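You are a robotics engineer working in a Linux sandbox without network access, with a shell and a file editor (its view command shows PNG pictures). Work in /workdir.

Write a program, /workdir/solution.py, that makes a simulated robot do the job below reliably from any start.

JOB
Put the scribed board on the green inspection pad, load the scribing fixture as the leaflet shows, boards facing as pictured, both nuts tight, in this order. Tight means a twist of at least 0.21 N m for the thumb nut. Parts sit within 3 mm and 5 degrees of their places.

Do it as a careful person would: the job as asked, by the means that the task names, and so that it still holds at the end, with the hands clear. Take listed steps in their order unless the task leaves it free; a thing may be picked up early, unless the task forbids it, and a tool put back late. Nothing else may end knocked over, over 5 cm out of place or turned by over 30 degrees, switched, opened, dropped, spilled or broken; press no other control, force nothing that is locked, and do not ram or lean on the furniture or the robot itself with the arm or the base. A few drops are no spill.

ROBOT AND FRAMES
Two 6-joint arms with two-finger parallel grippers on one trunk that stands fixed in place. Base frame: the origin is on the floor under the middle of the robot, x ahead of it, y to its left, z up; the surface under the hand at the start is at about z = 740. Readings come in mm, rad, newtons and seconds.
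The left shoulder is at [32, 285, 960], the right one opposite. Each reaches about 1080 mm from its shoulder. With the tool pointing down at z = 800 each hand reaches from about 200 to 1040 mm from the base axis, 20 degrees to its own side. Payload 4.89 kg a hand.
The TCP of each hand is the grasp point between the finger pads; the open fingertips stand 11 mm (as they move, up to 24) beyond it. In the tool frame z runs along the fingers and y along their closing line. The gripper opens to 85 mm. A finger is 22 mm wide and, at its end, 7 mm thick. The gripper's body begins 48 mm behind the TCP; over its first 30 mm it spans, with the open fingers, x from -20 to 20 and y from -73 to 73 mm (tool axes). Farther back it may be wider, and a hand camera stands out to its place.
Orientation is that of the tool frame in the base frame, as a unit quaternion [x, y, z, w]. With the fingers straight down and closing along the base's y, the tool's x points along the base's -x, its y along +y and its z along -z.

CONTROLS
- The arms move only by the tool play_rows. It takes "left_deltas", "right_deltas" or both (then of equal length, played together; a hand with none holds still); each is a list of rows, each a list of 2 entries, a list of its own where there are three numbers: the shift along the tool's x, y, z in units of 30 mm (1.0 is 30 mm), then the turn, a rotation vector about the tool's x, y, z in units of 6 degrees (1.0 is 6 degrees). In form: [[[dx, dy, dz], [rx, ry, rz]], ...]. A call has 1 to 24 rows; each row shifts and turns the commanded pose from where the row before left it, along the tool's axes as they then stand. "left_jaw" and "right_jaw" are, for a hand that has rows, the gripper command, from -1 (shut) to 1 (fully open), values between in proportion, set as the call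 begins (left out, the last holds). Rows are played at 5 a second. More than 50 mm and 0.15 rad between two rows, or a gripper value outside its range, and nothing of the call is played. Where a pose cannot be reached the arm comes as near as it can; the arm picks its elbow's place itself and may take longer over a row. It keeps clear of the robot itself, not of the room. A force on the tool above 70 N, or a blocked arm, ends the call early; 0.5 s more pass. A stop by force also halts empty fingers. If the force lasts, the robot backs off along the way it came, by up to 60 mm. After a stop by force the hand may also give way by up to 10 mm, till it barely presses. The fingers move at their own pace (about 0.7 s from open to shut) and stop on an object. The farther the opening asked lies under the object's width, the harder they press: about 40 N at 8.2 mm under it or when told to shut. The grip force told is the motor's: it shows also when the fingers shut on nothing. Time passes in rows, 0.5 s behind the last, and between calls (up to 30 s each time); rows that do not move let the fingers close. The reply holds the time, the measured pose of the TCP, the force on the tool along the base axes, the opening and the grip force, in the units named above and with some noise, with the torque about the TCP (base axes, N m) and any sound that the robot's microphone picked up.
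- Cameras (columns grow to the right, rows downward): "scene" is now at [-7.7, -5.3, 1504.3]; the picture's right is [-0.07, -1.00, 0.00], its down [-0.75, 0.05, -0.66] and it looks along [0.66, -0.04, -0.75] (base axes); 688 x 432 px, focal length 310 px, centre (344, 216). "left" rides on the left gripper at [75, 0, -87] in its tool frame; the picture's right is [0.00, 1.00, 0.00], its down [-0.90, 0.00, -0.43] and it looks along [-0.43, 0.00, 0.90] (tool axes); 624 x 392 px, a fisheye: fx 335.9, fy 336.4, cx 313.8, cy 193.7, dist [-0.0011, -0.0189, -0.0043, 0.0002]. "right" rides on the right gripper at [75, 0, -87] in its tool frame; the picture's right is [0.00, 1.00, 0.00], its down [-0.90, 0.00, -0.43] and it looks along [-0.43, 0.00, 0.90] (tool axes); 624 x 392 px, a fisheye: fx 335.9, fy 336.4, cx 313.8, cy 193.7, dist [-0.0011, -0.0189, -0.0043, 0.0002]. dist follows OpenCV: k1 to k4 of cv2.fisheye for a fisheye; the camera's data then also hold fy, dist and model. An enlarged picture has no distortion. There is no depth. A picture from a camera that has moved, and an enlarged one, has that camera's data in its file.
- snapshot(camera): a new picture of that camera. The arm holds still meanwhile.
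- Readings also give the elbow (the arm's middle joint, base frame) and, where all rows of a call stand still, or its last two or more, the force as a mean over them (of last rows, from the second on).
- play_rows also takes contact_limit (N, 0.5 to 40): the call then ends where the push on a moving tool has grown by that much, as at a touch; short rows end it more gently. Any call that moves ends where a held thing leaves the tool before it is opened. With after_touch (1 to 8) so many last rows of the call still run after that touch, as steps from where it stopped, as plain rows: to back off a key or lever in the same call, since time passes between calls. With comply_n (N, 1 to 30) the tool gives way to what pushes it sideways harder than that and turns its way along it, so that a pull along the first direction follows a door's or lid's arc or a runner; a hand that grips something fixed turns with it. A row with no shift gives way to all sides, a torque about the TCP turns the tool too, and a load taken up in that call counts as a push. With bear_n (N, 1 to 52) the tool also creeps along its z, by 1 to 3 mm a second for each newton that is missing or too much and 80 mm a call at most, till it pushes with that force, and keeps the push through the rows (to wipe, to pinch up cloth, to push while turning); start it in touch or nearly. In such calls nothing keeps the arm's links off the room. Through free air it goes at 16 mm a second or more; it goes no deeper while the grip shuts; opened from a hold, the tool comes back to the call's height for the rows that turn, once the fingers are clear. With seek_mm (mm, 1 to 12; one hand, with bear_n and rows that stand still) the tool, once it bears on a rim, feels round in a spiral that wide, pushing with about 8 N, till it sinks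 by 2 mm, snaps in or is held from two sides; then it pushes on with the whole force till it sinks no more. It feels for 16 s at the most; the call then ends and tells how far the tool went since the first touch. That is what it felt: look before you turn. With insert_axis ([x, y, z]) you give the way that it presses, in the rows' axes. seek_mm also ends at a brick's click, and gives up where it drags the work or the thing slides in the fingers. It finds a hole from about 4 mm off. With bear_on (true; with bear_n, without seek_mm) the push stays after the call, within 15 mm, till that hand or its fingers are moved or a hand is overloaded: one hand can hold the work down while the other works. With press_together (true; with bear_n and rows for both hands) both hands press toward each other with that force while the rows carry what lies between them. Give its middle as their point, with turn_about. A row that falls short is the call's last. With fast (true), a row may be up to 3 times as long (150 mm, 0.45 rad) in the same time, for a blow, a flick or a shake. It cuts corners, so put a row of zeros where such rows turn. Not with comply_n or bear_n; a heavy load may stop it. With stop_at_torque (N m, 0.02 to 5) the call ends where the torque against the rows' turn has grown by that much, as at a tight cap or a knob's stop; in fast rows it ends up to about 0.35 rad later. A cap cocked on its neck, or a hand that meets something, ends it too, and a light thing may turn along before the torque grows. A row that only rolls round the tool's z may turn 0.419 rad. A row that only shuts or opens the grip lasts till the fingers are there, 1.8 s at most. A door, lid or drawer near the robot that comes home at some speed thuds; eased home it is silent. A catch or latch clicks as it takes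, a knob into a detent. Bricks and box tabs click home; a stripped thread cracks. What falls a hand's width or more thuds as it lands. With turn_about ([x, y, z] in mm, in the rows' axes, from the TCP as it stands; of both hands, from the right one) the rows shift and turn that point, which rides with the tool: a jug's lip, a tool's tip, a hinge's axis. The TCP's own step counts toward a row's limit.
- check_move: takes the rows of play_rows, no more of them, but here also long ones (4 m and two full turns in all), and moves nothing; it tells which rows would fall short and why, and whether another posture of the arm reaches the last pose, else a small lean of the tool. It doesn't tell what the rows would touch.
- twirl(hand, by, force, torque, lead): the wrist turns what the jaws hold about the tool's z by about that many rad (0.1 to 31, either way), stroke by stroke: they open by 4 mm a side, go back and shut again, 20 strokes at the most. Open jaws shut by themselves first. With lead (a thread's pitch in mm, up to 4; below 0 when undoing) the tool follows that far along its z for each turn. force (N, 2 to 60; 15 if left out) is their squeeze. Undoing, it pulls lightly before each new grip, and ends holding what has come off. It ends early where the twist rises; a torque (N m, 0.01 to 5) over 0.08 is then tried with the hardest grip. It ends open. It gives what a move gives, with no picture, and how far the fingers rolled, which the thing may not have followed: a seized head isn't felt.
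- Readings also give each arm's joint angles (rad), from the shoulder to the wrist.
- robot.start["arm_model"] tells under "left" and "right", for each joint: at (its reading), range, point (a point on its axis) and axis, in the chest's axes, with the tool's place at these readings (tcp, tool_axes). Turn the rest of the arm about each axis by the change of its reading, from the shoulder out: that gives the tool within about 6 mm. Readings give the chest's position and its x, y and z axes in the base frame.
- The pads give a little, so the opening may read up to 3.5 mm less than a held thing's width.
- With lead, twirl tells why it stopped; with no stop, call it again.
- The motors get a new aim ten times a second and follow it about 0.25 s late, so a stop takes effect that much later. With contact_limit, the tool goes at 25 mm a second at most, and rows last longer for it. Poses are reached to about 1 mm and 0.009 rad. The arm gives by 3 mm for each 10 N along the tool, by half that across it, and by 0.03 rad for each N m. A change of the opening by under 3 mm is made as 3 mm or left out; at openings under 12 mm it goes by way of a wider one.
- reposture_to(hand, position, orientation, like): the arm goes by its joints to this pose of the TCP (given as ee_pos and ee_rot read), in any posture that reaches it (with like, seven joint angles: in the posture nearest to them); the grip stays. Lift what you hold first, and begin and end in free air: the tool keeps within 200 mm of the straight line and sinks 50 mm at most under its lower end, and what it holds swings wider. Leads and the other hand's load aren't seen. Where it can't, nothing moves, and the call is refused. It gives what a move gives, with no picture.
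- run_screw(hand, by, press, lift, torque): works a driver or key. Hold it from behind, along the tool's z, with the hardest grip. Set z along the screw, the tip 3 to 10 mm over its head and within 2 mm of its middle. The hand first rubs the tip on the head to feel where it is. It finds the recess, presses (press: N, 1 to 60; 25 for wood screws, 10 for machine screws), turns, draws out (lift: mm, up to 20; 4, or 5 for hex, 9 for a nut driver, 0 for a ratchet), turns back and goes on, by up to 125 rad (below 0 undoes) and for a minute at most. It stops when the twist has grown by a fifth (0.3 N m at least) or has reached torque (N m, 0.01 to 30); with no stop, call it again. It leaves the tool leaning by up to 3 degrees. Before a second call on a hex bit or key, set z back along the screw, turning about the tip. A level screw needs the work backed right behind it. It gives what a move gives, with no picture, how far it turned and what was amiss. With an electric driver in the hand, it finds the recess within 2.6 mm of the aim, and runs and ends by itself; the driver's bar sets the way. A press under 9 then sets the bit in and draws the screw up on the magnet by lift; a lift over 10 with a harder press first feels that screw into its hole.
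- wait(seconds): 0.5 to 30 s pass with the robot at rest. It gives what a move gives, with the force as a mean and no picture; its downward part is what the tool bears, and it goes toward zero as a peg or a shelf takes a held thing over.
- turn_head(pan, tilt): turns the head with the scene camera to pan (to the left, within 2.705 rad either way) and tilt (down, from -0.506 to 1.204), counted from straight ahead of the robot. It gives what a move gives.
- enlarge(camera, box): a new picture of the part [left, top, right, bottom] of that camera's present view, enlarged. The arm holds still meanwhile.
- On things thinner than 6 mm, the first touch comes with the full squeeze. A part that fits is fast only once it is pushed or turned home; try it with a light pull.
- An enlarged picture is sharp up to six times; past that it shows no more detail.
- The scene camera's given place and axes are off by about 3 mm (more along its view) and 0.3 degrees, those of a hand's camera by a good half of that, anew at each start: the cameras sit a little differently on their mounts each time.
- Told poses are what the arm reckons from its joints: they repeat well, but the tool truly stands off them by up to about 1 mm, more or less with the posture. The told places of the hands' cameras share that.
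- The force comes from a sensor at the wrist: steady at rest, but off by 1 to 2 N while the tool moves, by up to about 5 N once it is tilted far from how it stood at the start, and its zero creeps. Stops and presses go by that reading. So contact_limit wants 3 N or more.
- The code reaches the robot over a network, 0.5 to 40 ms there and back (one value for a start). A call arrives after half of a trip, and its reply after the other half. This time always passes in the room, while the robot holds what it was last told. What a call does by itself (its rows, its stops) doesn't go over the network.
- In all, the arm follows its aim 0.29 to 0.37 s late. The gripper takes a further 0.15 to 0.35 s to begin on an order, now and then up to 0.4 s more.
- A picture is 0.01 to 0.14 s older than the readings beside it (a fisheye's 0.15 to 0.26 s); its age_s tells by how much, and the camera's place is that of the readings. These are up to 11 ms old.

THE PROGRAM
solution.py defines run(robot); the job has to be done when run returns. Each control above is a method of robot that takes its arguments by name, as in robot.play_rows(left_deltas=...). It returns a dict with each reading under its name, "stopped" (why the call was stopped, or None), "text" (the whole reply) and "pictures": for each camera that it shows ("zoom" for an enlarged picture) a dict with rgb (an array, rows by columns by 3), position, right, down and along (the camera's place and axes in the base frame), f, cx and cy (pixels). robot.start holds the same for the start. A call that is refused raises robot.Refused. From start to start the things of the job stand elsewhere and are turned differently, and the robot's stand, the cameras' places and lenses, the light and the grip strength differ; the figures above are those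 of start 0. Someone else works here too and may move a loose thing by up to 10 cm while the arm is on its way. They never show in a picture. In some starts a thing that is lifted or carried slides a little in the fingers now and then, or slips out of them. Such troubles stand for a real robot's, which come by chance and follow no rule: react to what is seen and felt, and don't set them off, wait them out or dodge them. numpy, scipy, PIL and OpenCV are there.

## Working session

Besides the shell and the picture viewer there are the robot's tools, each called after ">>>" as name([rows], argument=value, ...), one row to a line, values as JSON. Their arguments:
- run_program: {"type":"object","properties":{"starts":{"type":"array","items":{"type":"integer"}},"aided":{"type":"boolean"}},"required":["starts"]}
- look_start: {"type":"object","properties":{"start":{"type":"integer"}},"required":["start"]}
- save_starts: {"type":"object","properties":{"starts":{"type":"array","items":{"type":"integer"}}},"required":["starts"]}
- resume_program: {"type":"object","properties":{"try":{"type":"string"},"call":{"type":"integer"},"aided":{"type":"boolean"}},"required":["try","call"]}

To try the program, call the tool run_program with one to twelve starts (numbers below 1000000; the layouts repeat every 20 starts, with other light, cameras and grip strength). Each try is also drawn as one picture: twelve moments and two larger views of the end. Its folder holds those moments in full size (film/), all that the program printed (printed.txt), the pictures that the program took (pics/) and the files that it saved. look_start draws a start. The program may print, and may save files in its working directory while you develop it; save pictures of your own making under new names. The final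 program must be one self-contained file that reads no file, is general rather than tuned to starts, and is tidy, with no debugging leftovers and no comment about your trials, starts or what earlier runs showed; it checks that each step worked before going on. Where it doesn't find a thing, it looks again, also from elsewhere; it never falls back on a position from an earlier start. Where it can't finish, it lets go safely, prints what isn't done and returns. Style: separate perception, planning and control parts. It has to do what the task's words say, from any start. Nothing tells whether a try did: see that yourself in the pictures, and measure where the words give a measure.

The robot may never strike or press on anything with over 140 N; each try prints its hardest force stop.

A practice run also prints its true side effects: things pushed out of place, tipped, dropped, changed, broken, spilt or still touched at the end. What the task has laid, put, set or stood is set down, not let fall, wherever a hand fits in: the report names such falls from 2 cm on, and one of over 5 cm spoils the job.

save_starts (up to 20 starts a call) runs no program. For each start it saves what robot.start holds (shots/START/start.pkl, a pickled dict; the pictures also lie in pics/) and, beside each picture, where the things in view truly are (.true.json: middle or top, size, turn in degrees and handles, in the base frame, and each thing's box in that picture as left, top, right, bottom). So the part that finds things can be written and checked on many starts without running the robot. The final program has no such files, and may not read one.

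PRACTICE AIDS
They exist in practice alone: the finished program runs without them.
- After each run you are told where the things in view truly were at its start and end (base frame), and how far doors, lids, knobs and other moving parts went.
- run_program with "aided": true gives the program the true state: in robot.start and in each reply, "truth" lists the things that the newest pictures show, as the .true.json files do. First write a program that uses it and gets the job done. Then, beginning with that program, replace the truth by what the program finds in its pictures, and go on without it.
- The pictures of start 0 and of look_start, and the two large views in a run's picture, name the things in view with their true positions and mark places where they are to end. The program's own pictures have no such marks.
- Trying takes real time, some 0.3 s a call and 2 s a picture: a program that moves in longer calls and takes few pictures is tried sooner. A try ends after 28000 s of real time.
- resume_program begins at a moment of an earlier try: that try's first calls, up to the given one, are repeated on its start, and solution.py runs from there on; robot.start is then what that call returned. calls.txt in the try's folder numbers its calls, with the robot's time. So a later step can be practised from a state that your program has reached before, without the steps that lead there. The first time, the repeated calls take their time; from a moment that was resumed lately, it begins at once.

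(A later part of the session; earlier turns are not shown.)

```bash
cd /workdir && cat src/50_task.py dev/dbg.py dev/tile.py dev/util.py
```

```text
# =============================================================================
# The job
# =============================================================================

RESTING = (2.0, 2.0, 4.0, 0.03, 0.03, 0.05)
UNKNOWN = (3.0, 3.0, 8.0, 0.15, 0.15, 0.08)
IN_HAND = (2.0, 0.7, 2.0, 0.05, 0.08, 0.05)


def frame_points(kind, frame, margin=6.0):
    half_x, half_y, depth = kind.size
    return apply(frame, corners(half_x + margin, half_y + margin, (margin, -depth - margin)))


def round_pose(kind, frame):
    if kind not in (NUT, PIN):
        return frame
    axis = frame[:3, 2]
    lean = np.cross((0, 0, 1.0), axis)
    return pose(frame[:3, 3], turn=lean / (np.linalg.norm(lean) + 1e-12) * tilt_of(frame))


class Job:
    def __init__(self, robot):
        self.robot = robot
        self.left, self.right = Hand(robot, "left"), Hand(robot, "right")
        self.scene = Camera(robot, "scene")
        self.fixture = None
        self.fixtures = {}
        self.loose = {}

    def travel(self, hand, target, load=0.0):
        hand.move(route(hand.aim, target, hand.wrist, self.fixture, load), 30.0 if load else 40.0)

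    def park(self, hand):
        self.travel(hand, hand_pose(PARKING[hand.side]))

    def survey(self):
        self.robot.turn_head(pan=0.0, tilt=0.85)
        self.scene.lens = self.robot.snapshot(camera="scene")["pictures"]["scene"]
        told = camera_pose(self.scene.lens)
        V = [self.scene.view(told, np.add(corners(310, 260), (690, y, TABLE_Z))) for y in (-350, 20, 350)]
        if self.fixture is None:
            self.fixture = raised(match(V[1], FIXTURE_PATTERN, (700, 0, TABLE_Z + NEST_HEIGHT), (250, 350), 100)[0].pose, 0)
        def ok(v, ms):
            return [m.pose for m in ms if not shown_on_leaflet(v, m.pose[:3, 3], self.fixture)]
        self.pad = match(V[1], PAD_PATTERN, (600, 0, 742), (250, 250), 100)[0].pose
        self.holder = ok(V[0], match(V[0], HOLDER_PATTERN, (650, -300, 756), (320, 300), 100))[0]
        self.loose[MASK.name] = ok(V[0], match(V[0], MASK_PATTERN, (700, -330, 746), (320, 300), 100))[:1]
        self.loose[NUT.name] = ok(V[0], match(V[0], NUT_PATTERN._replace(least=0.75), (650, -280, 752), (320, 330), 20))
        self.loose[BOARD.name] = ok(V[2], match(V[2], BOARD_PATTERN, (680, 350, 760), (250, 230), 35))

    def calibrate(self, hand):
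        fixture = self.fixture
        sightings = []
        for yaw, height in ((0, 150), (1.3, 130), (-1.3, 130), (0, 90)):
            self.travel(hand, fixture @ hand_pose((-10, 0, height), yaw))
            view = hand.view(apply(fixture, corners(75, 100)))
            if not sightings:
                fixture = match(view, FIXTURE_PATTERN._replace(step=1.0, yaws=yaw_of(fixture) + degrees(-4, 5, 1)), fixture[:3, 3], (30, 30), 100)[0].pose
            sightings.append((view, *find_dots(view, fixture)))
            mount, fixture, miss = calibrate(sightings, fixture) if len(sightings) == 4 else (None, fixture, 0)
        hand.jaws(14)
        spot = fixture @ hand_pose((-36, 64, 0))
        self.travel(hand, raised(spot, tip_reach(14) + 10))
        hand.feel(raised(spot, tip_reach(14) - 6), step=1.0)
        hand.rest()
        z = hand.pose[2, 3] - tip_reach(hand.opening)
        hand.move([raised(hand.aim, 30)])
        hand.camera.mount, fixture, miss = calibrate(sightings, raised(fixture, z - fixture[2, 3]))
        self.fixture = self.fixtures[hand.side] = fixture
        log("calib", hand.side, [len(s[1]) for s in sightings], "touch", z, "miss", miss, "mount", P(hand.camera.mount), "fixture", P(fixture))

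    def obstacles(self, but):
        pts = [apply(self.fixture, fixture_points()), apply(self.holder, slab_points(HOLDER_HALF, 0))]
        return np.vstack(pts)

    def sight(self, hand, kind, guess):
        self.travel(hand, hand_pose((min(guess[0, 3], self.fixture[0, 3] + (60 if kind is not MASK else 200)), guess[1, 3], LOOK_Z + (40 if kind is MASK else 0))))
        view = hand.view(np.add(corners(*(2 * [150 if kind is MASK else 100])), guess[:3, 3]))
        if kind is PIN:
            holder = match(view, HOLDER_PATTERN, (*self.holder[:2, 3], 756), (60, 60), 100)[0].pose
            outline = rectangle_edges((0, 0, *HOLDER_HALF), "grey", 1, 3.0)
            fit = fit_outline([view], lambda eye: outline, holder, (3, 3, 0.5, 0.003, 0.003, 0.05), (4, 2, 1))
            log("holder", P(fit.pose), fit.support)
            self.holder = fit.pose
            fits = []
            for d in (-72, -27, 27, 72):
                start = pose(apply(self.holder, (d, 0, 32)))
                fits.append(fit_outline([view], kind.outline, start, (1, 1, 1, 0.02, 0.02, 1e-3), (2, 1, 0.6)))
                log("pin?", d, P(fits[-1].pose), fits[-1].support)
            return max(fits, key=lambda f: f.support).pose
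        found = match(view, kind.pattern, guess[:3, 3], (110, 110), 25)
        best = min(found, key=lambda m: distance(m.pose, guess))
        fit = fit_outline([view], kind.outline, best.pose, UNKNOWN, (3, 2, 1, 0.6))
        log("sight", kind.name, round(best.score, 2), P(fit.pose), round(fit.support, 2))
        return fit.pose

    def pick(self, hand, kind, guess, goal=None):
        part = round_pose(kind, self.sight(hand, kind, guess))
        part = pose(part[:3, 3], yaw_of(part))
        grasp = plan_grasp(kind, part, self.obstacles(part), hand.wrist, self.fixture, goal)
        hand.jaws(grasp.opening)
        above = kind.depth + (HANDLE_HEIGHT if kind is MASK else 0) + 10
        self.travel(hand, raised(grasp.pose, above))
        view = hand.view(frame_points(kind, part))
        fit = fit_outline([view], kind.outline, part, RESTING, (2, 1, 0.5))
        log("close", kind.name, P(fit.pose), round(fit.support, 2), "yaw", np.degrees(hand_yaw(grasp.pose)), grasp[1:])
        dbg(view, kind, fit.pose, "close")
        seen = round_pose(kind, fit.pose)
        target = pose(seen[:3, 3], yaw_of(seen)) @ inverse(part) @ grasp.pose
        hand.settle(raised(target, above))
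        stopped = hand.feel(target, step=3.0)
        log("down", stopped, hand.pose[:3, 3] - target[:3, 3], hand.force)
        hand.jaws(kind.width - kind.squeeze)
        held = inverse(hand.pose) @ fit.pose
        log("shut", hand.opening, hand.grip_force, hand.force, P(POINT_DOWN @ held))
        held = self.in_hand(hand, kind, held)
        hand.move([raised(hand.aim, 25)], 6.0)
        held = self.in_hand(hand, kind, held)
        return held

    def in_hand(self, hand, kind, held):
        view = hand.view(frame_points(kind, hand.pose @ held))
        fit = fit_outline([view], pin_outline(44) if kind is PIN else kind.outline, hand.pose @ held, RESTING, (2, 1, 0.5, 0.4))
        held = inverse(hand.pose) @ fit.pose
        log("held", kind.name, P(POINT_DOWN @ held), round(fit.support, 2), hand.opening, hand.force)
        dbg(view, kind, fit.pose, "held")
        return held

    def put(self, hand, kind, held, goal, above, extra=1.5):
        if kind in (NUT, PIN):
            held = POINT_DOWN @ round_pose(kind, POINT_DOWN @ held)
        self.travel(hand, raised(goal, above) @ inverse(held), max(kind.size[:2]) * 1.15)
        held = self.in_hand(hand, kind, held)
        if kind in (NUT, PIN):
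            held = POINT_DOWN @ pose((POINT_DOWN @ held)[:3, 3])
        target = goal @ inverse(held)
        hand.settle(raised(target, above - 4))
        log("settled", hand.pose[:3, 3] - raised(target, above - 4)[:3, 3], np.degrees(turn_between(target, hand.pose)), hand.force)
        stopped = hand.feel(raised(target, -extra), limit=5.0, step=1.0)
        hand.rest()
        log("put", stopped, hand.pose[:3, 3] - target[:3, 3], hand.force, hand.torque)
        return self.in_hand(hand, kind, held)

    def release(self, hand, kind, goal, rise=25):
        hand.jaws(kind.width + 10)
        hand.move([raised(hand.aim, rise)], 8.0)
        view = hand.view(frame_points(kind, goal))
        fit = fit_outline([view], kind.outline, goal, RESTING, (2, 1, 0.5))
        log("placed", kind.name, P(inverse(goal) @ fit.pose), round(fit.support, 2))
        dbg(view, kind, fit.pose, "placed")

    def run(self):
        L, R = self.left, self.right
        self.park(L), self.park(R)
        self.survey()
        self.calibrate(L)
        F = self.fixture
        goal = pose(self.pad[:3, 3] + (0, 0, 1.6))
        held = self.pick(L, SCRIBED, F @ pose((-36, 0, 1.6)))
        self.put(L, SCRIBED, held, goal, 12)
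        self.release(L, SCRIBED, goal)
        for nest, guess in zip(NESTS, self.loose[BOARD.name]):
            goal = F @ pose((*nest, BOARD_THICKNESS))
            held = self.pick(L, BOARD, guess, goal)
            self.put(L, BOARD, held, goal, 11)
            self.release(L, BOARD, goal)
        self.park(L)

    def run2(self):
        L, R = self.left, self.right
        F = self.fixture = self.fixtures["right"]
        for bush in BUSHES:
            goal = F @ pose((*bush, BASE_TOP + PIN_LENGTH))
            held = self.pick(R, PIN, self.holder)
            self.put(R, PIN, held, goal, 19, 8)
            self.release(R, PIN, goal, 30)
        goal = F @ pose((0, 0, MASK_SEAT))
        guess = self.loose[MASK.name][0]
        held = self.pick(R, MASK, guess, goal)
        self.put(R, MASK, held, goal, 36, 3)
        self.release(R, MASK, goal, 35)
        for stud, guess in zip(STUDS, self.loose[NUT.name]):
            goal = F @ pose((*stud, STUD_TOP + NUT_HEIGHT))
            held = self.pick(R, NUT, guess)
            self.put(R, NUT, held, goal, 8, 4)
            for i in range(5):
                r = R.twirl(by=25, force=15, torque=0.3, lead=1.0)
                log("twirl", [l for l in r["text"].split("\n") if not l.startswith(("left", "chest", "head"))], r["stopped"])
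                if r["stopped"]:
                    break
            self.release(R, NUT, F @ pose((*stud, MASK_SEAT + NUT_HEIGHT)))
        self.park(R)


def run(robot):
    job = Job(robot)
    job.park(job.left), job.park(job.right)
    job.survey()
    job.calibrate(job.right)
    job.run()
    job.run2()


# ---- development aids
import pickle, time as _time
np.set_printoptions(precision=2, suppress=True, linewidth=220)
_st = {"n": 0, "calls": 0, "t": 0}
def P(f):
    return "[%.2f %.2f %.2f|%.1f %.1f %.1f]" % (*f[:3, 3], *np.degrees(Rotation.from_matrix(pose(yaw=-yaw_of(f))[:3, :3] @ f[:3, :3]).as_rotvec()[:2]), np.degrees(yaw_of(f)))
def log(*a):
    print("#%d %.0fs" % (_st["calls"], _st["t"]), *[round(float(x), 2) if isinstance(x, (float, np.floating)) else x for x in a], flush=True)
def dbg(view, kind, frame, tag):
    im = np.clip(view.rgb, 0, 255).astype(np.uint8)[..., ::-1].copy()
    for e in kind.outline(apply(inverse(frame), view.eye)):
        pts = apply(frame, e.points)
        if len(pts):
            for (u, v), s in zip(view.project(pts), view.sees(pts)):
                if abs(u) < 2000 and abs(v) < 2000:
                    cv2.circle(im, (int(u * 16), int(v * 16)), 16, (0, 255, 0) if s else (0, 0, 255), -1, cv2.LINE_AA, 4)
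    name = "d%03d_%s_%s" % (_st["calls"], tag, kind.name.split()[-1])
    cv2.imwrite(name + ".jpg", im, [cv2.IMWRITE_JPEG_QUALITY, 85])
    lens = {k: v for k, v in view.lens.items() if k != "rgb"}
    pickle.dump(dict(call=_st["calls"], lens=lens, pose=view.pose, tool=view.tool, opening=view.opening, frame=frame, kind=kind.name,
                     gains=np.mean(view.rgb, (0, 1)) / np.mean(view.lens["rgb"], (0, 1))), open(name + ".pkl", "wb"))
class _Spy:
    def __init__(s, robot):
        s._r = robot; s.start = robot.start; s.Refused = robot.Refused; s.last = {}
    def __getattr__(s, name):
        f = getattr(s._r, name)
        def call(**kw):
            r = f(**kw); _st["calls"] += 1; _st["t"] = r.get("time_s", _st["t"])
            txt = r["text"]
            if r.get("stopped") and "changed by as much" not in r["stopped"]: log("STOP", r["stopped"])
            for l in txt.split("\n"):
                if "sound" in l or "heard" in l: log("SOUND", l)
            return r
        return call
_run = run
def run(robot):
    _run(_Spy(robot))
import sys, cv2, numpy as np
# usage: tile.py out cols size files...
out=sys.argv[1]; cols=int(sys.argv[2]); sz=int(sys.argv[3]); ims=[]
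for f in sys.argv[4:]:
    im=cv2.imread(f); k=sz/im.shape[1]; im=cv2.resize(im,None,fx=k,fy=k,interpolation=cv2.INTER_AREA if k<1 else cv2.INTER_CUBIC)
    cv2.putText(im,f.split('/')[-1][:-4],(5,16),0,0.5,(0,255,255),1); ims.append(im)
H=max(i.shape[0] for i in ims); W=max(i.shape[1] for i in ims)
ims=[cv2.copyMakeBorder(i,0,H-i.shape[0],0,W-i.shape[1],0) for i in ims]
while len(ims)%cols: ims.append(ims[0]*0)
cv2.imwrite(out,np.vstack([np.hstack(ims[i:i+cols]) for i in range(0,len(ims),cols)]))
import numpy as np, cv2, json, pickle
from scipy.spatial.transform import Rotation as Rot
np.set_printoptions(precision=2, suppress=True, linewidth=200)
def load(path):
    p=json.load(open(path+'.json')); p={k:(np.array(v) if isinstance(v,list) else v) for k,v in p.items()}
    p['rgb']=cv2.imread(path+'.png')[...,::-1].copy(); return p
def proj(p,X):
    d=np.asarray(X,float)-p['position']; x=d@p['right']; y=d@p['down']; z=d@p['along']
    if p.get('model')=='fisheye':
        r=np.hypot(x,y); th=np.arctan2(r,z); k=p['dist']; td=th*(1+k[0]*th**2+k[1]*th**4+k[2]*th**6+k[3]*th**8)/np.maximum(r,1e-9)
        return np.stack([p['cx']+p['f']*x*td,p['cy']+p['fy']*y*td],-1)
    return np.stack([p['cx']+p['f']*x/z,p['cy']+p['f']*y/z],-1)
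def ray(p,uv):
    uv=np.asarray(uv,float); return p['along']+((uv[...,0]-p['cx'])/p['f'])[...,None]*p['right']+((uv[...,1]-p['cy'])/p['f'])[...,None]*p['down']
def hit(p,uv,z):
    r=ray(p,uv); return p['position']+r*((z-p['position'][2])/r[...,2])[...,None]
def tri(obs):
    A=np.zeros((3,3)); b=np.zeros(3)
    for p,uv in obs:
        r=ray(p,uv); r/=np.linalg.norm(r); M=np.eye(3)-np.outer(r,r); A+=M; b+=M@p['position']
    return np.linalg.solve(A,b)
def ortho(p,c,z,half,res=0.25,yaw=0,grid=10):
    a=np.arange(-half[0],half[0],res); b=np.arange(-half[1],half[1],res)
    A,B=np.meshgrid(-a,-b,indexing='ij'); cs,sn=np.cos(np.radians(yaw)),np.sin(np.radians(yaw))
    X=np.stack([c[0]+A*cs-B*sn,c[1]+A*sn+B*cs,A*0+z],-1); uv=proj(p,X).astype(np.float32)
    im=cv2.remap(p['rgb'],uv[...,0],uv[...,1],cv2.INTER_CUBIC)
    if grid:
        o=im.copy()
        for g in range(-int(half[0]//grid)*grid,int(half[0])+1,grid):
            r=int(round((half[0]-g)/res)); cv2.line(o,(0,r),(im.shape[1],r),(0,255,255),1); cv2.putText(im,str(g),(2,r-2),0,0.35,(255,255,0),1)
        for g in range(-int(half[1]//grid)*grid,int(half[1])+1,grid):
            r=int(round((half[1]-g)/res)); cv2.line(o,(r,0),(r,im.shape[0]),(0,255,255),1); cv2.putText(im,str(g),(r+2,10),0,0.35,(255,255,0),1)
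        im=cv2.addWeighted(im,0.8,o,0.2,0)
    return im
def save(n,im): cv2.imwrite(n,np.ascontiguousarray(im[...,::-1]))
```

```bash
cd /workdir && cut -c1-420 runs/007_start0/printed.txt | head -150; ls runs/007_start0 | head -100 | tr '\n' ' '
```

```text
#21 31s calib right [15, 15, 15, 15] touch 764.26 miss 0.08 mount [1.11 -0.32 -3.46|0.2 -0.2 -0.1] fixture [664.42 -19.19 764.26|-0.0 0.1 -0.1]
#42 62s calib left [15, 15, 15, 15] touch 763.86 miss 0.14 mount [2.41 2.86 -0.35|0.5 -0.3 -0.1] fixture [664.94 -19.24 763.86|0.0 0.2 0.1]
#44 63s sight scribed board 0.84 [628.92 -19.37 765.19|-0.5 0.3 0.0] 1.0
#48 67s close scribed board [629.41 -18.45 765.66|-0.3 0.6 0.0] 1.0 yaw 0.0 (50.0, np.float64(7.149531028874662))
#53 73s down False [ 0.39 -0.65  0.09] [-0.1  0.7  0.6]
#55 76s shut 38.1 18.6 [ 0.2 -2.5 -0.3] [-0.39 1.07 -18.95|-0.6 0.6 0.2]
#56 76s held scribed board [-0.26 1.42 -18.57|0.4 0.3 0.2] 1.0 38.1 [ 0.2 -2.5 -0.3]
#58 78s held scribed board [0.23 1.34 -18.96|0.5 0.3 0.2] 1.0 38.1 [ 0.2  0.6 -0.5]
#60 80s held scribed board [-0.44 1.16 -18.68|0.6 0.3 0.2] 1.0 38.1 [ 0.2 -0.2  0.5]
#62 83s settled [-0.44  0.55  0.11] [-0.16 -0.04  0.05] [ 0.5  0.1 -0.4]
#64 86s put True [-0.84  0.45  2.51] [ 0.5 -0.3  0.5] [0.   0.03 0.01]
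#65 86s held scribed board [0.14 1.25 -18.67|0.5 0.3 0.1] 1.0 38.1 [ 0.5 -0.3  0.5]
#69 90s placed scribed board [-0.43 0.30 -0.19|-0.3 0.4 -0.1] 1.0
#71 93s sight copper board 0.88 [557.36 301.26 759.38|0.3 -0.3 152.3] 1.0
#75 101s close copper board [556.21 299.72 759.67|-0.5 0.5 152.4] 1.0 yaw 152.33 (50.0, np.float64(99.0))
#78 105s down False [ 0.29  0.08 -0.62] [-0.1  0.2  0.4]
#80 108s shut 38.1 18.5 [0.3 0.9 0.1] [0.22 0.21 -16.03|-0.5 0.5 0.1]
#81 108s held copper board [0.28 0.96 -15.98|0.2 0.6 -0.1] 1.0 38.1 [0.3 0.9 0.1]
#83 110s held copper board [0.22 0.84 -15.83|0.2 0.6 -0.1] 1.0 38.1 [ 0.1  0.6 -0.7]
#86 116s held copper board [-0.42 1.24 -15.95|0.4 0.7 0.1] 1.0 38.1 [ 0.6 -0.5 -0.4]
#87 118s settled [ 0.17  0.33 -1.57] [-0.09 -0.01 -0.13] [-0.1  0.5  0.1]
#89 121s put True [0.17 0.43 0.23] [0.8 0.  0.5] [0.   0.09 0.  ]
#90 121s held copper board [-0.18 1.02 -15.93|0.4 0.7 0.0] 1.0 38.1 [0.8 0.  0.5]
#94 125s placed copper board [-0.30 0.22 -0.16|-0.3 0.2 -0.2] 1.0
#96 129s sight copper board 0.89 [583.95 358.94 759.47|-0.5 0.4 -23.6] 1.0
#100 133s close copper board [585.24 358.97 759.49|-0.3 0.8 -23.6] 1.0 yaw -23.61 (50.0, np.float64(99.0))
#102 137s down False [-0.24  0.13 -0.34] [0.  0.4 0.1]
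#104 139s shut 38.1 18.9 [ 0.   0.2 -0.1] [0.34 -0.04 -16.41|-0.3 0.6 -0.3]
#105 139s held copper board [0.20 1.01 -16.52|-0.2 0.7 0.2] 1.0 38.1 [ 0.   0.2 -0.1]
#107 141s held copper board [0.03 1.37 -16.58|-0.2 0.7 0.2] 1.0 38.1 [ 0.1  0.5 -0.5]
#109 146s held copper board [0.24 1.39 -16.41|-0.2 0.8 0.3] 1.0 38.1 [ 0.3  0.5 -0.2]
#110 147s settled [ 0.05  0.15 -0.61] [-0.02  0.22 -0.02] [-0.3  0.1  0.5]
#112 150s put False [0.45 0.55 0.59] [-0.2  1.4  4.1] [-0.08  0.12 -0.01]
#113 150s held copper board [0.39 0.97 -16.77|-0.3 0.8 0.3] 1.0 38.1 [-0.2  1.4  4.1]
#117 155s placed copper board [0.30 0.07 -0.01|-0.3 0.1 -0.0] 1.0
#119 158s sight copper board 0.88 [622.70 270.21 759.50|-0.6 0.4 -27.6] 1.0
#123 162s close copper board [623.99 270.67 759.07|-0.3 0.8 -27.6] 1.0 yaw -27.62 (50.0, np.float64(99.0))
#126 166s down False [ 0.51  0.03 -0.62] [0.3 0.1 0.1]
#128 169s shut 38.1 18.8 [0.2 0.4 0.2] [-0.40 -0.30 -16.03|-0.3 1.1 0.0]
#129 169s held copper board [-0.27 0.99 -15.47|-0.3 1.2 -0.1] 1.0 38.1 [0.2 0.4 0.2]
#131 171s held copper board [-0.09 0.95 -15.59|-0.3 1.2 -0.0] 1.0 38.1 [ 0.   0.1 -0.8]
#133 174s held copper board [-0.45 1.25 -15.46|-0.3 1.1 0.0] 1.0 38.1 [0.  0.7 0. ]
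#135 176s settled [-0.17 -0.08 -0.18] [0.03 0.08 0.18] [ 0.2  0.2 -0.4]
#137 180s put True [0.03 0.22 0.62] [0.3 0.5 0.6] [-0.07 -0.01 -0.02]
#138 180s held copper board [0.07 1.17 -15.79|-0.4 1.1 0.0] 1.0 38.1 [0.3 0.5 0.6]
#142 184s placed copper board [0.18 -0.05 -0.02|-0.3 0.1 -0.0] 1.0
#144 187s sight copper board 0.86 [610.64 416.69 759.45|0.6 -0.4 158.3] 1.0
#148 195s close copper board [609.67 415.98 759.58|-0.4 0.5 158.4] 1.0 yaw 158.34 (50.0, np.float64(99.0))
#150 198s down False [ 0.53 -0.28 -0.83] [ 0.2  0.4 -0.2]
#152 201s shut 38.1 18.9 [ 0.5  0.4 -0.2] [0.63 -0.06 -15.72|-0.4 0.4 -0.1]
#153 201s held copper board [0.60 0.92 -14.47|0.1 0.6 0.1] 1.0 38.1 [ 0.5  0.4 -0.2]
#155 203s held copper board [0.30 1.09 -14.59|0.2 0.7 0.1] 1.0 38.1 [ 0.5  0.1 -0.8]
#158 209s held copper board [0.02 1.15 -14.82|0.2 0.6 0.2] 1.0 38.1 [0.3 0.4 0. ]
#160 212s settled [-0.02 -0.21  0.77] [-0.13  0.05  0.07] [-0.5  0.6 -0.2]
#162 215s put False [0.48 0.29 0.07] [2.2 1.9 1.1] [-0.06  0.06 -0.03]
#163 215s held copper board [-0.27 1.40 -14.93|0.3 0.7 0.1] 1.0 38.1 [2.2 1.9 1.1]
#167 219s placed copper board [0.20 0.12 -0.41|-0.3 0.1 -0.1] 1.0
#169 223s sight copper board 0.87 [675.95 386.77 759.17|-0.5 0.4 -22.6] 1.0
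#173 228s close copper board [677.27 387.09 759.36|-0.3 0.8 -22.6] 1.0 yaw -22.62 (50.0, np.float64(99.0))
#177 233s down False [ 0.23  0.21 -0.51] [0.2 0.4 0.4]
#179 235s shut 38.1 19.0 [0.4 0.3 0.3] [-0.11 -0.22 -16.25|-0.1 0.8 0.3]
#180 235s held copper board [0.57 1.14 -16.12|0.2 0.9 -0.3] 1.0 38.1 [0.4 0.3 0.3]
#182 237s held copper board [0.26 1.37 -15.49|0.2 0.9 -0.3] 1.0 38.1 [-0.4  0.6 -0.6]
#184 242s held copper board [0.30 1.19 -15.95|0.1 0.7 -0.2] 1.0 38.1 [0.3 0.5 0. ]
#186 244s settled [ 0.18 -0.34 -0.25] [-0.    0.03  0.04] [-0.2  0.1 -0.1]
#188 247s put True [0.28 0.36 0.05] [-0.1  1.1  0.3] [-0.04 -0.01  0.  ]
#189 247s held copper board [0.50 0.97 -16.06|0.2 0.8 -0.2] 1.0 38.1 [-0.1  1.1  0.3]
#193 251s placed copper board [0.36 0.03 -0.02|-0.3 0.1 -0.1] 1.0
#195 254s sight copper board 0.88 [649.47 328.42 759.13|0.5 -0.3 153.2] 1.0
#199 262s close copper board [648.42 327.58 759.85|-0.4 0.6 153.4] 1.0 yaw 153.17 (50.0, np.float64(99.0))
#203 268s down False [-0.52 -0.48 -0.3 ] [-0.2  0.5  0.4]
#205 270s shut 38.1 18.9 [-0.1  0.3  0.7] [-0.22 -0.66 -16.35|-0.6 0.7 -0.3]
#206 270s held copper board [-0.35 0.82 -16.59|-0.7 0.8 0.2] 1.0 38.1 [-0.1  0.3  0.7]
#208 272s held copper board [-0.43 0.81 -16.55|-0.7 0.8 0.2] 1.0 38.1 [-0.2  0.6 -0.9]
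#211 278s held copper board [-0.91 1.16 -16.77|-0.6 1.0 0.3] 1.0 38.1 [ 0.   0.7 -0.2]
#213 280s settled [ 0.45 -0.37  0.02] [ 0.11 -0.08 -0.05] [-0.1  0.4 -0.5]
#215 284s put False [0.35 0.03 0.32] [0.6 1.  2.4] [-0.03  0.08  0.  ]
#216 284s held copper board [-0.88 1.26 -16.77|-0.5 0.9 0.2] 1.0 38.1 [0.6 1.  2.4]
#220 288s placed copper board [0.21 -0.05 -0.11|-0.3 0.1 -0.1] 1.0
#223 294s holder [516.10 -258.06 755.83|-0.0 0.0 66.3] 1.0
#223 294s pin? -72 [487.19 -324.00 787.85|0.0 0.0 0.0] 0.0
#223 294s pin? -27 [505.26 -282.78 787.84|0.0 0.0 0.0] 0.0
#223 294s pin? 27 [527.11 -233.32 787.78|-0.1 0.4 0.0] 0.8
#223 294s pin? 72 [545.25 -192.09 787.80|0.3 0.1 -0.0] 0.75
#227 298s close locating pin [527.15 -232.76 788.37|-0.1 0.9 -0.0] 0.8 yaw 0.0 (22.0, np.float64(11.94953810946614))
#230 302s down False [ 0.25 -0.04 -0.21] [ 0.3 -0.5  0.9]
#232 305s shut 9.9 40.0 [ 0.3 -0.3  0.2] [-0.35 -0.07 -3.83|-0.2 0.9 0.1]
#233 305s held locating pin [-0.12 0.67 -3.26|0.1 0.9 0.1] 0.16 9.9 [ 0.3 -0.3  0.2]
#235 307s held locating pin [0.25 1.27 -4.01|-0.4 0.3 0.1] 0.78 9.9 [ 0.3 -0.6 -0.7]
#237 311s held locating pin [0.48 1.61 -3.98|-0.4 0.5 -0.0] 0.97 9.9 [ 0.1 -1.1  0. ]
#239 313s settled [ 0.01 -0.41  0.22] [-0.07  0.09 -0.03] [ 0.  -0.6 -0.3]
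#241 316s put True [ 0.51 -0.01 11.72] [0.3 1.7 1.3] [0.16 0.06 0.03]
#242 316s held locating pin [0.48 2.00 -4.30|-1.2 0.1 0.0] 0.86 9.9 [0.3 1.7 1.3]
#246 320s placed locating pin [-0.03 0.08 0.01|-0.2 1.0 -0.0] 0.79
#248 323s holder [516.25 -257.30 755.85|-0.0 0.0 66.4] 1.0
#248 323s pin? -72 [487.46 -323.28 787.88|0.0 0.0 0.0] 0.0
#248 323s pin? -27 [505.46 -282.03 787.86|0.0 0.0 0.0] 0.0
#248 323s pin? 27 [526.35 -232.68 787.60|-0.1 0.5 -0.0] 0.28
#248 323s pin? 72 [545.23 -191.05 787.86|-0.1 -0.2 -0.0] 0.74
#252 327s close locating pin [545.36 -190.58 788.46|-0.1 0.5 0.0] 0.8 yaw 0.0 (22.0, np.float64(12.035998100413359))
#255 332s down False [0.24 0.48 0.59] [ 0.6 -0.6  0.4]
#257 334s shut 9.9 39.5 [0.6 0.  0.5] [-0.14 -0.47 -4.74|0.0 0.5 0.1]
#258 334s held locating pin [0.13 0.03 -3.93|0.4 0.4 0.1] 0.14 9.9 [0.6 0.  0.5]
#260 336s held locating pin [0.03 1.54 -4.60|-0.4 0.9 0.1] 0.85 9.9 [ 0.6 -0.1 -0.3]
#262 339s held locating pin [0.12 1.96 -4.35|-1.3 0.7 0.0] 0.86 9.9 [ 0.  -0.2  0. ]
#263 340s settled [0.07 0.39 1.02] [ 0.16 -0.14 -0.03] [ 0.5 -0.3 -0.2]
#265 344s put True [ 0.37  1.09 12.12] [ 0.8 -0.6  0.2] [0.08 0.13 0.03]
#266 344s held locating pin [-0.36 1.77 -4.53|-1.3 0.5 0.0] 0.82 9.9 [ 0.8 -0.6  0.2]
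#270 347s placed locating pin [-0.14 0.83 -0.40|-0.1 1.3 -0.0] 0.67
#272 350s sight window mask 0.83 [792.86 -438.80 746.34|0.0 0.4 45.1] 1.0
#276 356s close window mask [793.26 -438.61 746.49|0.1 0.2 45.1] 1.0 yaw -44.86 (24.0, np.float64(99.0))
#280 362s down False [ 0.04  0.41 -0.04] [ 0.6 -0.1  0.4]
#282 364s shut 14.1 39.8 [-0.1  0.1  0.3] [0.49 -0.30 -27.11|0.0 0.4 90.3]
#283 364s held window mask [0.53 0.68 -26.76|-0.1 0.4 90.0] 1.0 14.1 [-0.1  0.1  0.3]
#285 366s held window mask [0.63 0.65 -26.63|0.0 0.3 89.9] 1.0 14.1 [ 0.4 -0.4 -2.9]
#288 373s held window mask [0.67 -0.26 -26.65|-0.2 0.5 89.8] 1.0 14.1 [ 0.  -0.7 -2.4]
#290 375s settled [-0.05  0.46 -0.51] [ 0.21 -0.33 -0.07] [ 0.3 -0.4 -2.5]
#293 384s put True [0.55 0.36 0.09] [ 0.7 -0.9 -2. ] [0.12 0.13 0.02]
#294 384s held window mask [0.60 -0.24 -26.22|-0.2 0.5 89.9] 1.0 14.1 [ 0.7 -0.9 -2. ]
#298 389s placed window mask [0.26 0.42 0.62|0.0 0.1 -0.1] 1.0
#300 392s sight thumb nut 0.98 [540.10 -124.18 752.10|0.3 -0.0 0.0] 0.89
#304 397s close thumb nut [540.29 -123.60 754.04|0.4 -0.3 0.0] 0.85 yaw 20.0 (39.6, np.float64(4.550920492427985))
#306 400s down False [-0.59  0.1  -0.35] [ 0.5 -0.7  0.3]
#308 402s shut 27.5 32.2 [ 0.2 -0.6  0.5] [0.59 -0.32 -13.37|0.4 -0.2 -19.9]
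#309 402s held thumb nut [0.58 1.31 -12.81|1.0 -0.3 -19.9] 0.81 27.5 [ 0.2 -0.6  0.5]
#311 404s held thumb nut [0.57 0.87 -13.08|1.5 -0.6 -19.9] 0.82 27.5 [ 0.6 -0.4 -0.5]
#313 408s held thumb nut [-0.05 1.39 -13.32|1.1 -1.1 0.0] 0.81 27.5 [ 0.5  0.  -0.2]
#314 409s settled [ 0.34 -0.16 -0.1 ] [-0.07 -0.02 -0.03] [ 0.4 -0.5 -0.2]
#316 412s put False [ 0.44  0.14 -3.6 ] [2.9 0.4 0.1] [0.04 0.02 0.04]
#317 412s held thumb nut [-0.25 1.26 -13.12|-0.6 -0.7 -0.0] 0.89 27.5 [2.9 0.4 0.1]
#318 477s twirl ['time_s: 477.1', 'right_ee_pos: [664.6, 92.7, 807.8]', 'right_ee_rot: [0.867, 0.498, 0.001, 0.003]', 'right_wrist_force: [0.4, -0.6, 0.0]', 'right_mean force: [0.26, -0.57, -0.04]', 'right_torque: [0.06, 0.1, 0.03]', 'right_opening: 41.9', 'right_grasp_force: 0.0', 'right_joint angles: [0.536, 0.894, 0.0, 1.143, 2.039, 1.578, 2.634]', 'right_elbow: [340.9, -245.0, 1225.9]', 'fingers rolled: 17.802', 
#319 540s twirl ['time_s: 540.2', 'right_ee_pos: [664.9, 92.6, 806.3]', 'right_ee_rot: [0.865, 0.501, -0.005, -0.005]', 'right_wrist_force: [-0.2, -0.2, -0.1]', 'right_mean force: [-0.17, -0.61, -0.1]', 'right_torque: [0.03, 0.0, 0.03]', 'right_opening: 40.6', 'right_grasp_force: 0.1', 'right_joint angles: [0.531, 0.899, 0.0, 1.134, 2.025, 1.562, 2.621]', 'right_elbow: [342.8, -246.0, 1223.9]', 'fingers rolled: 15.70
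#320 610s STOP the twist at the wrist rose to the torque asked for
#320 610s twirl ['time_s: 610.1', 'right_ee_pos: [665.0, 92.8, 804.4]', 'right_ee_rot: [-0.086, 0.996, 0.001, -0.007]', 'right_wrist_force: [-0.2, -0.6, -0.3]', 'right_mean force: [-0.2, -0.76, -0.23]', 'right_torque: [0.07, 0.01, 0.03]', 'right_opening: 40.3', 'right_grasp_force: 0.0', 'right_joint angles: [0.531, 0.902, 0.0, 1.131, 2.023, 1.564, 0.36]', 'right_elbow: [344.0, -244.9, 1222.8]', 'fingers rolled: 14.31
#324 614s placed thumb nut [0.64 0.56 -0.79|0.1 -0.3 0.0] 0.91
#326 617s sight thumb nut 0.98 [719.16 -242.94 752.21|0.2 -0.3 0.0] 0.89
#330 621s close thumb nut [719.46 -243.00 754.28|-0.0 -0.3 -0.0] 0.88 yaw 0.0 (39.6, np.float64(99.0))
#333 626s down False [0.04 0.5  0.01] [ 0.3 -0.5 -0.4]
#335 628s shut 26.2 34.8 [ 0.2 -0.7 -0.2] [-0.04 -0.47 -13.83|0.1 -0.3 0.2]
#336 628s held thumb nut [-0.12 1.18 -13.59|-0.4 -0.5 0.2] 0.9 26.2 [ 0.2 -0.7 -0.2]
#338 630s held thumb nut [0.10 1.50 -13.48|-0.7 -0.7 0.2] 0.79 26.2 [-0.2 -1.1 -1.3]
#340 633s held thumb nut [0.31 1.18 -13.65|-0.9 -0.8 -0.0] 0.91 26.2 [ 0.1 -0.7 -0.9]
#344 637s settled [ 0.04 -0.08 -0.3 ] [0.04 0.21 0.31] [-0.1 -0.7 -1.4]
#346 640s put False [ 0.64  0.22 -3.6 ] [ 3.4  0.5 -0.5] [ 0.03 -0.06  0.04]
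#347 640s held thumb nut [0.16 1.03 -13.40|-0.5 -0.5 -0.0] 0.92 26.2 [ 3.4  0.5 -0.5]
#348 707s twirl ['time_s: 707.4', 'right_ee_pos: [665.3, -132.9, 808.9]', 'right_ee_rot: [0.94, 0.34, -0.001, -0.001]', 'right_wrist_force: [0.2, -0.9, -0.4]', 'right_mean force: [0.04, -0.89, -0.44]', 'right_torque: [0.11, 0.05, 0.03]', 'right_opening: 40.6', 'right_grasp_force: 0.0', 'right_joint angles: [0.241, 0.642, 0.0, 1.62, 2.258, 1.567, 2.688]', 'right_elbow: [304.9, -353.0, 1301.0]', 'fingers rolled: 18.151
#349 770s twirl ['time_s: 769.5', 'right_ee_pos: [665.1, -132.8, 808.7]', 'right_ee_rot: [0.94, 0.341, 0.007, 0.0]', 'right_wrist_force: [0.2, -0.7, -0.2]', 'right_mean force: [0.49, -0.54, -0.3]', 'right_torque: [0.07, 0.07, 0.02]', 'right_opening: 40.6', 'right_grasp_force: 0.1', 'right_joint angles: [0.241, 0.637, 0.0, 1.634, 2.285, 1.569, 2.686]', 'right_elbow: [303.8, -352.9, 1302.0]', 'fingers rolled: 15.708', 
#350 839s STOP the twist at the wrist rose to the torque asked for
#350 839s twirl ['time_s: 838.7', 'right_ee_pos: [664.5, -133.3, 807.6]', 'right_ee_rot: [-0.053, 0.999, 0.004, 0.005]', 'right_wrist_force: [0.1, -1.0, -0.4]', 'right_mean force: [0.16, -1.11, -0.38]', 'right_torque: [0.11, 0.05, 0.03]', 'right_opening: 40.6', 'right_grasp_force: 0.0', 'right_joint angles: [0.239, 0.637, 0.0, 1.635, 2.285, 1.566, 0.133]', 'right_elbow: [303.8, -352.9, 1302.0]', 'fingers rolled: 13.1
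#354 843s placed thumb nut [0.92 0.23 -0.33|-0.1 -0.4 -0.0] 0.95
calls.txt d048_close_board.jpg d048_close_board.pkl d056_held_board.jpg d056_held_board.pkl d058_held_board.jpg d058_held_board.pkl d060_held_board.jpg d060_held_board.pkl d065_held_board.jpg d065_held_board.pkl d069_placed_board.jpg d069_placed_board.pkl d075_close_board.jpg d075_close_board.pkl d081_held_board.jpg d081_held_board.pkl d083_held_board.jpg d083_held_board.pkl d086_held_board.jpg d086_held_board.pkl d090_held_board.jpg d090_held_board.pkl d094_placed_board.jpg d094_placed_board.pkl d100_close_board.jpg d100_close_board.pkl d105_held_board.jpg d105_held_board.pkl d107_held_board.jpg d107_held_board.pkl d109_held_board.jpg d109_held_board.pkl d113_held_board.jpg d113_held_board.pkl d117_placed_board.jpg d117_placed_board.pkl d123_close_board.jpg d123_close_board.pkl d129_held_board.jpg d129_held_board.pkl d131_held_board.jpg d131_held_board.pkl d133_held_board.jpg d133_held_board.pkl d138_held_board.jpg d138_held_board.pkl d142_placed_board.jpg d142_placed_board.pkl d148_close_board.jpg d148_close_board.pkl d153_held_board.jpg d153_held_board.pkl d155_held_board.jpg d155_held_board.pkl d158_held_board.jpg d158_held_board.pkl d163_held_board.jpg d163_held_board.pkl d167_placed_board.jpg d167_placed_board.pkl d173_close_board.jpg d173_close_board.pkl d180_held_board.jpg d180_held_board.pkl d182_held_board.jpg d182_held_board.pkl d184_held_board.jpg d184_held_board.pkl d189_held_board.jpg d189_held_board.pkl d193_placed_board.jpg d193_placed_board.pkl d199_close_board.jpg d199_close_board.pkl d206_held_board.jpg d206_held_board.pkl d208_held_board.jpg d208_held_board.pkl d211_held_board.jpg d211_held_board.pkl d216_held_board.jpg d216_held_board.pkl d220_placed_board.jpg d220_placed_board.pkl d227_close_pin.jpg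 d227_close_pin.pkl d233_held_pin.jpg d233_held_pin.pkl d235_held_pin.jpg d235_held_pin.pkl d237_held_pin.jpg d237_held_pin.pkl d242_held_pin.jpg d242_held_pin.pkl d246_placed_pin.jpg d246_placed_pin.pkl d252_close_pin.jpg d252_close_pin.pkl d258_held_pin.jpg 
```

View /workdir/runs/007_start0/film.png

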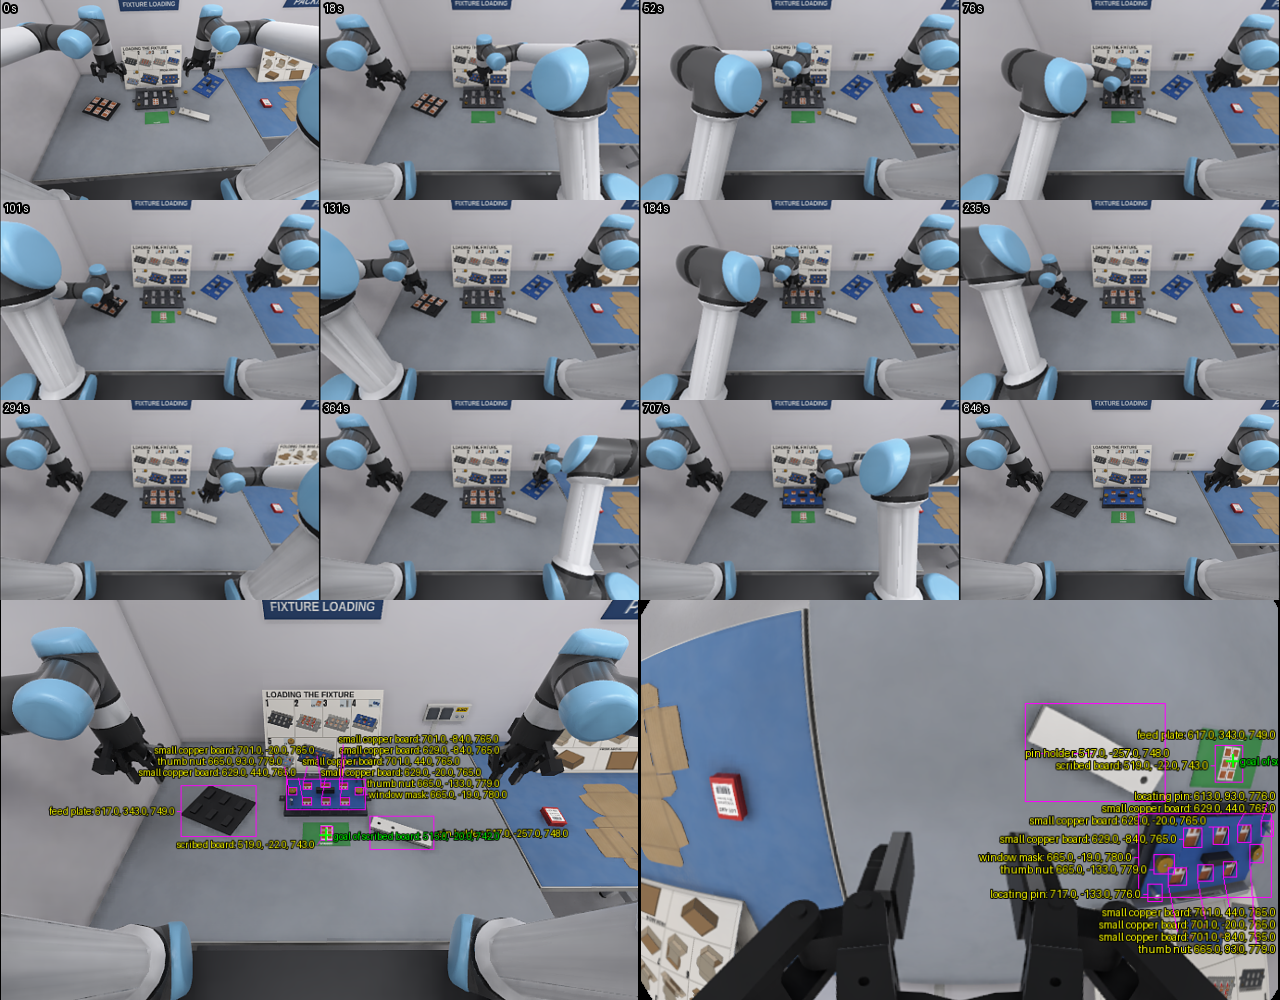

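```bash
cd /workdir && R=runs/007_start0; python3 dev/tile.py out/a.png 4 330 $R/d227*.jpg $R/d233*.jpg $R/d237*.jpg $R/d242*.jpg $R/d262*.jpg $R/d266*.jpg $R/d270*.jpg $R/d288*.jpg $R/d304*.jpg $R/d313*.jpg $R/d317*.jpg $R/d324*.jpg; grep twirl $R/printed.txt | cut -c380-900; sed -n '236,246p;316,322p' $R/calls.txt | cut -c1-200
```

```text
5.0, 1225.9]', 'fingers rolled: 17.802', 'strokes: 7'] None
 -246.0, 1223.9]', 'fingers rolled: 15.708', 'strokes: 6'] None
 -244.9, 1222.8]', 'fingers rolled: 14.312', 'strokes: 7', 'stopped: the twist at the wrist rose to the torque asked for'] the twist at the wrist rose to the torque asked for
-353.0, 1301.0]', 'fingers rolled: 18.151', 'strokes: 7'] None
2.9, 1302.0]', 'fingers rolled: 15.708', 'strokes: 6'] None
, -352.9, 1302.0]', 'fingers rolled: 13.142', 'strokes: 7', 'stopped: the twist at the wrist rose to the torque asked for'] the twist at the wrist rose to the torque asked for
236 310.8 s play_rows
237 310.9 s enlarge
238 311.9 s play_rows
239 313.0 s play_rows
240 315.1 s play_rows
241 316.1 s wait
242 316.2 s enlarge
243 317.5 s play_rows
244 318.5 s wait
245 320.1 s play_rows
246 320.2 s enlarge
316 412.2 s wait
317 412.2 s enlarge
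318 477.1 s twirl
319 540.2 s twirl
320 610.1 s twirl
321 611.5 s play_rows
322 612.5 s wait
```

View /workdir/out/a.png

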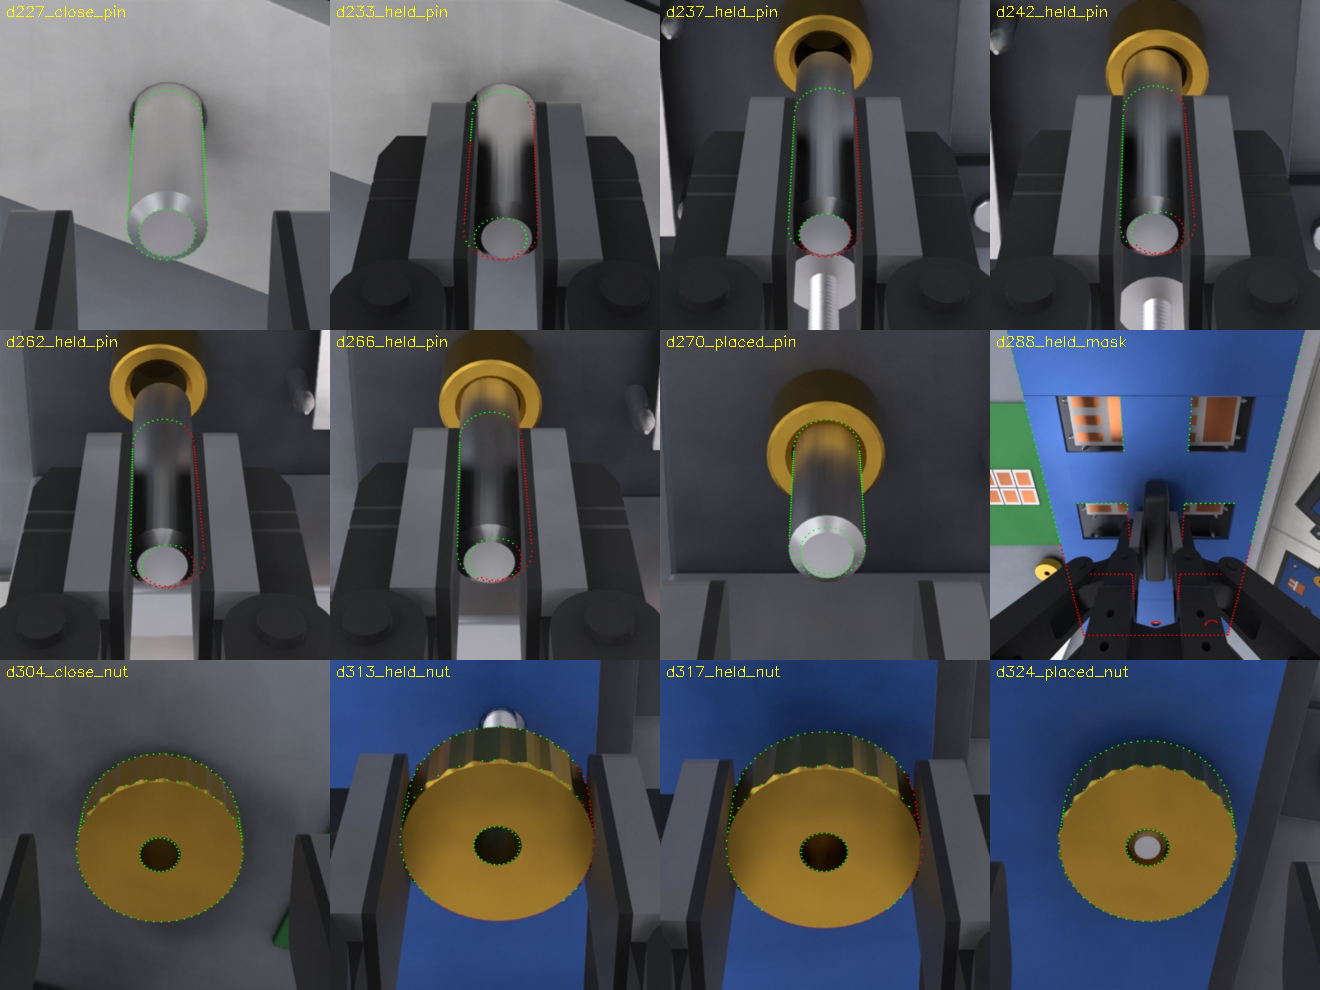

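```bash
cd /workdir && cp solution.py dev/proto1.py && cat > solution.py <<'EOF'
import numpy as np
S=[[0,0,0],[0,0,0]]
def show(t,r):
    print(t, r["time_s"], r["right_ee_pos"], r["right_ee_rot"], r["right_wrist_force"], r["right_torque"], r["right_opening"], r["stopped"], [l for l in r["text"].split("\n") if not l.startswith(("left","right","chest","head","time"))])
def run(robot):
    show("0",robot.wait(seconds=0.5))
    show("bear",robot.play_rows(right_deltas=[S]*6,bear_n=6,comply_n=2))
    show("w",robot.wait(seconds=0.5))
    show("bear",robot.play_rows(right_deltas=[S]*6,bear_n=6,comply_n=2))
    show("w",robot.wait(seconds=0.5))
    show("seek",robot.play_rows(right_deltas=[S]*3,bear_n=8,seek_mm=3))
    show("w",robot.wait(seconds=0.5))
EOF
```

```text
(no output)
```

>>> resume_program(try="007_start0", call=265)

```text
start 0: the program ran to its end; ended at 357 s after 7 calls; force stops 0; side effects: fx pin0 is still touched; picture: runs/008_start0/film.png
truly, at the start (base frame, mm): scribed board middle [629.0, -20.0, 765.0], turned -90.0 degrees; green inspection pad top [515.0, -20.0, 742.0], turned 90.0 degrees; small copper board middle [677.0, 386.0, 759.0], turned -113.0 degrees; small copper board middle [650.0, 328.0, 759.0], turned 63.0 degrees; small copper board middle [623.0, 270.0, 759.0], turned -118.0 degrees; small copper board middle [611.0, 416.0, 759.0], turned 68.0 degrees; small copper board middle [585.0, 358.0, 759.0], turned -114.0 degrees; small copper board middle [558.0, 300.0, 759.0], turned 62.0 degrees; window mask middle [794.0, -439.0, 755.0], turned -45.0 degrees; locating pin middle [546.0, -193.0, 766.0], turned 66.0 degrees; locating pin middle [528.0, -234.0, 766.0], turned 66.0 degrees; thumb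 nut middle [719.0, -244.0, 747.0], turned -32.0 degrees; thumb nut middle [540.0, -125.0, 747.0], turned 10.0 degrees; pin holder middle [517.0, -259.0, 748.0], turned -114.0 degrees; feed plate middle [617.0, 343.0, 749.0], turned -115.0 degrees; leaflet middle [879.0, -12.0, 873.0], turned -90.0 degrees
truly, at the end (base frame, mm): scribed board middle [519.0, -22.0, 743.0], turned -90.0 degrees; green inspection pad top [515.0, -20.0, 742.0], turned 90.0 degrees; small copper board middle [629.0, -20.0, 765.0], turned -90.0 degrees; small copper board middle [629.0, 44.0, 765.0], turned -90.0 degrees; small copper board middle [701.0, 44.0, 765.0], turned -90.0 degrees; small copper board middle [629.0, -84.0, 765.0], turned -90.0 degrees; small copper board middle [701.0, -20.0, 765.0], turned -90.0 degrees; small copper board middle [701.0, -84.0, 765.0], turned -90.0 degrees; window mask middle [794.0, -439.0, 755.0], turned -45.0 degrees; locating pin middle [717.0, -133.0, 776.0], turned 66.0 degrees; locating pin middle [613.0, 93.0, 776.0], turned 60.0 degrees; thumb nut middle [719.0, -244.0, 747.0], turned -32.0 degrees; thumb nut middle [540.0, -125.0, 747.0], turned 10.0 degrees; leaflet middle [879.0, -12.0, 873.0], turned -90.0 degrees; pin holder middle [517.0, -257.0, 748.0], turned -113.0 degrees; feed plate middle [617.0, 343.0, 749.0], turned -115.0 degrees
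0 344.5 [716.8, -133.1, 814.7] [0.001, 1.0, 0.001, 0.0] [0.5, -0.7, -0.2] [0.1, 0.09, 0.04] 9.9 None []
bear 346.3 [716.9, -133.3, 805.8] [0.001, 1.0, 0.001, 0.0] [1.6, -0.5, -0.3] [0.08, 0.08, 0.04] 9.9 None []
w 347.4 [716.9, -133.3, 805.8] [0.001, 1.0, 0.001, 0.0] [1.0, -0.9, 0.0] [0.13, 0.03, 0.04] 9.9 None []
bear 349.2 [716.9, -133.2, 803.0] [0.001, 1.0, 0.001, 0.001] [-0.6, -1.3, 5.6] [0.13, -0.01, 0.03] 9.9 None []
w 350.2 [716.9, -133.2, 803.0] [0.001, 1.0, 0.001, 0.001] [-0.3, -0.9, 5.8] [0.08, 0.02, 0.04] 9.9 None []
seek 356.2 [716.2, -134.1, 802.9] [0.0, 1.0, 0.008, 0.007] [1.0, 0.4, 0.8] [0.1, 0.14, 0.04] 9.9 stopped in row 3 (right hand): it sank and bears again, or is held from two sides; the commanded pose is now the measured one ['the right tool went since the first touch: [-0.7, -0.8, -0.1]', 'stopped in row 3 (right hand): it sank and bears again, or is held from two sides; the commanded pose is now the measured one']
w 357.3 [716.3, -134.0, 802.9] [0.0, 1.0, 0.008, 0.007] [-0.1, 0.0, 0.8] [0.15, 0.04, 0.04] 9.9 None []
```

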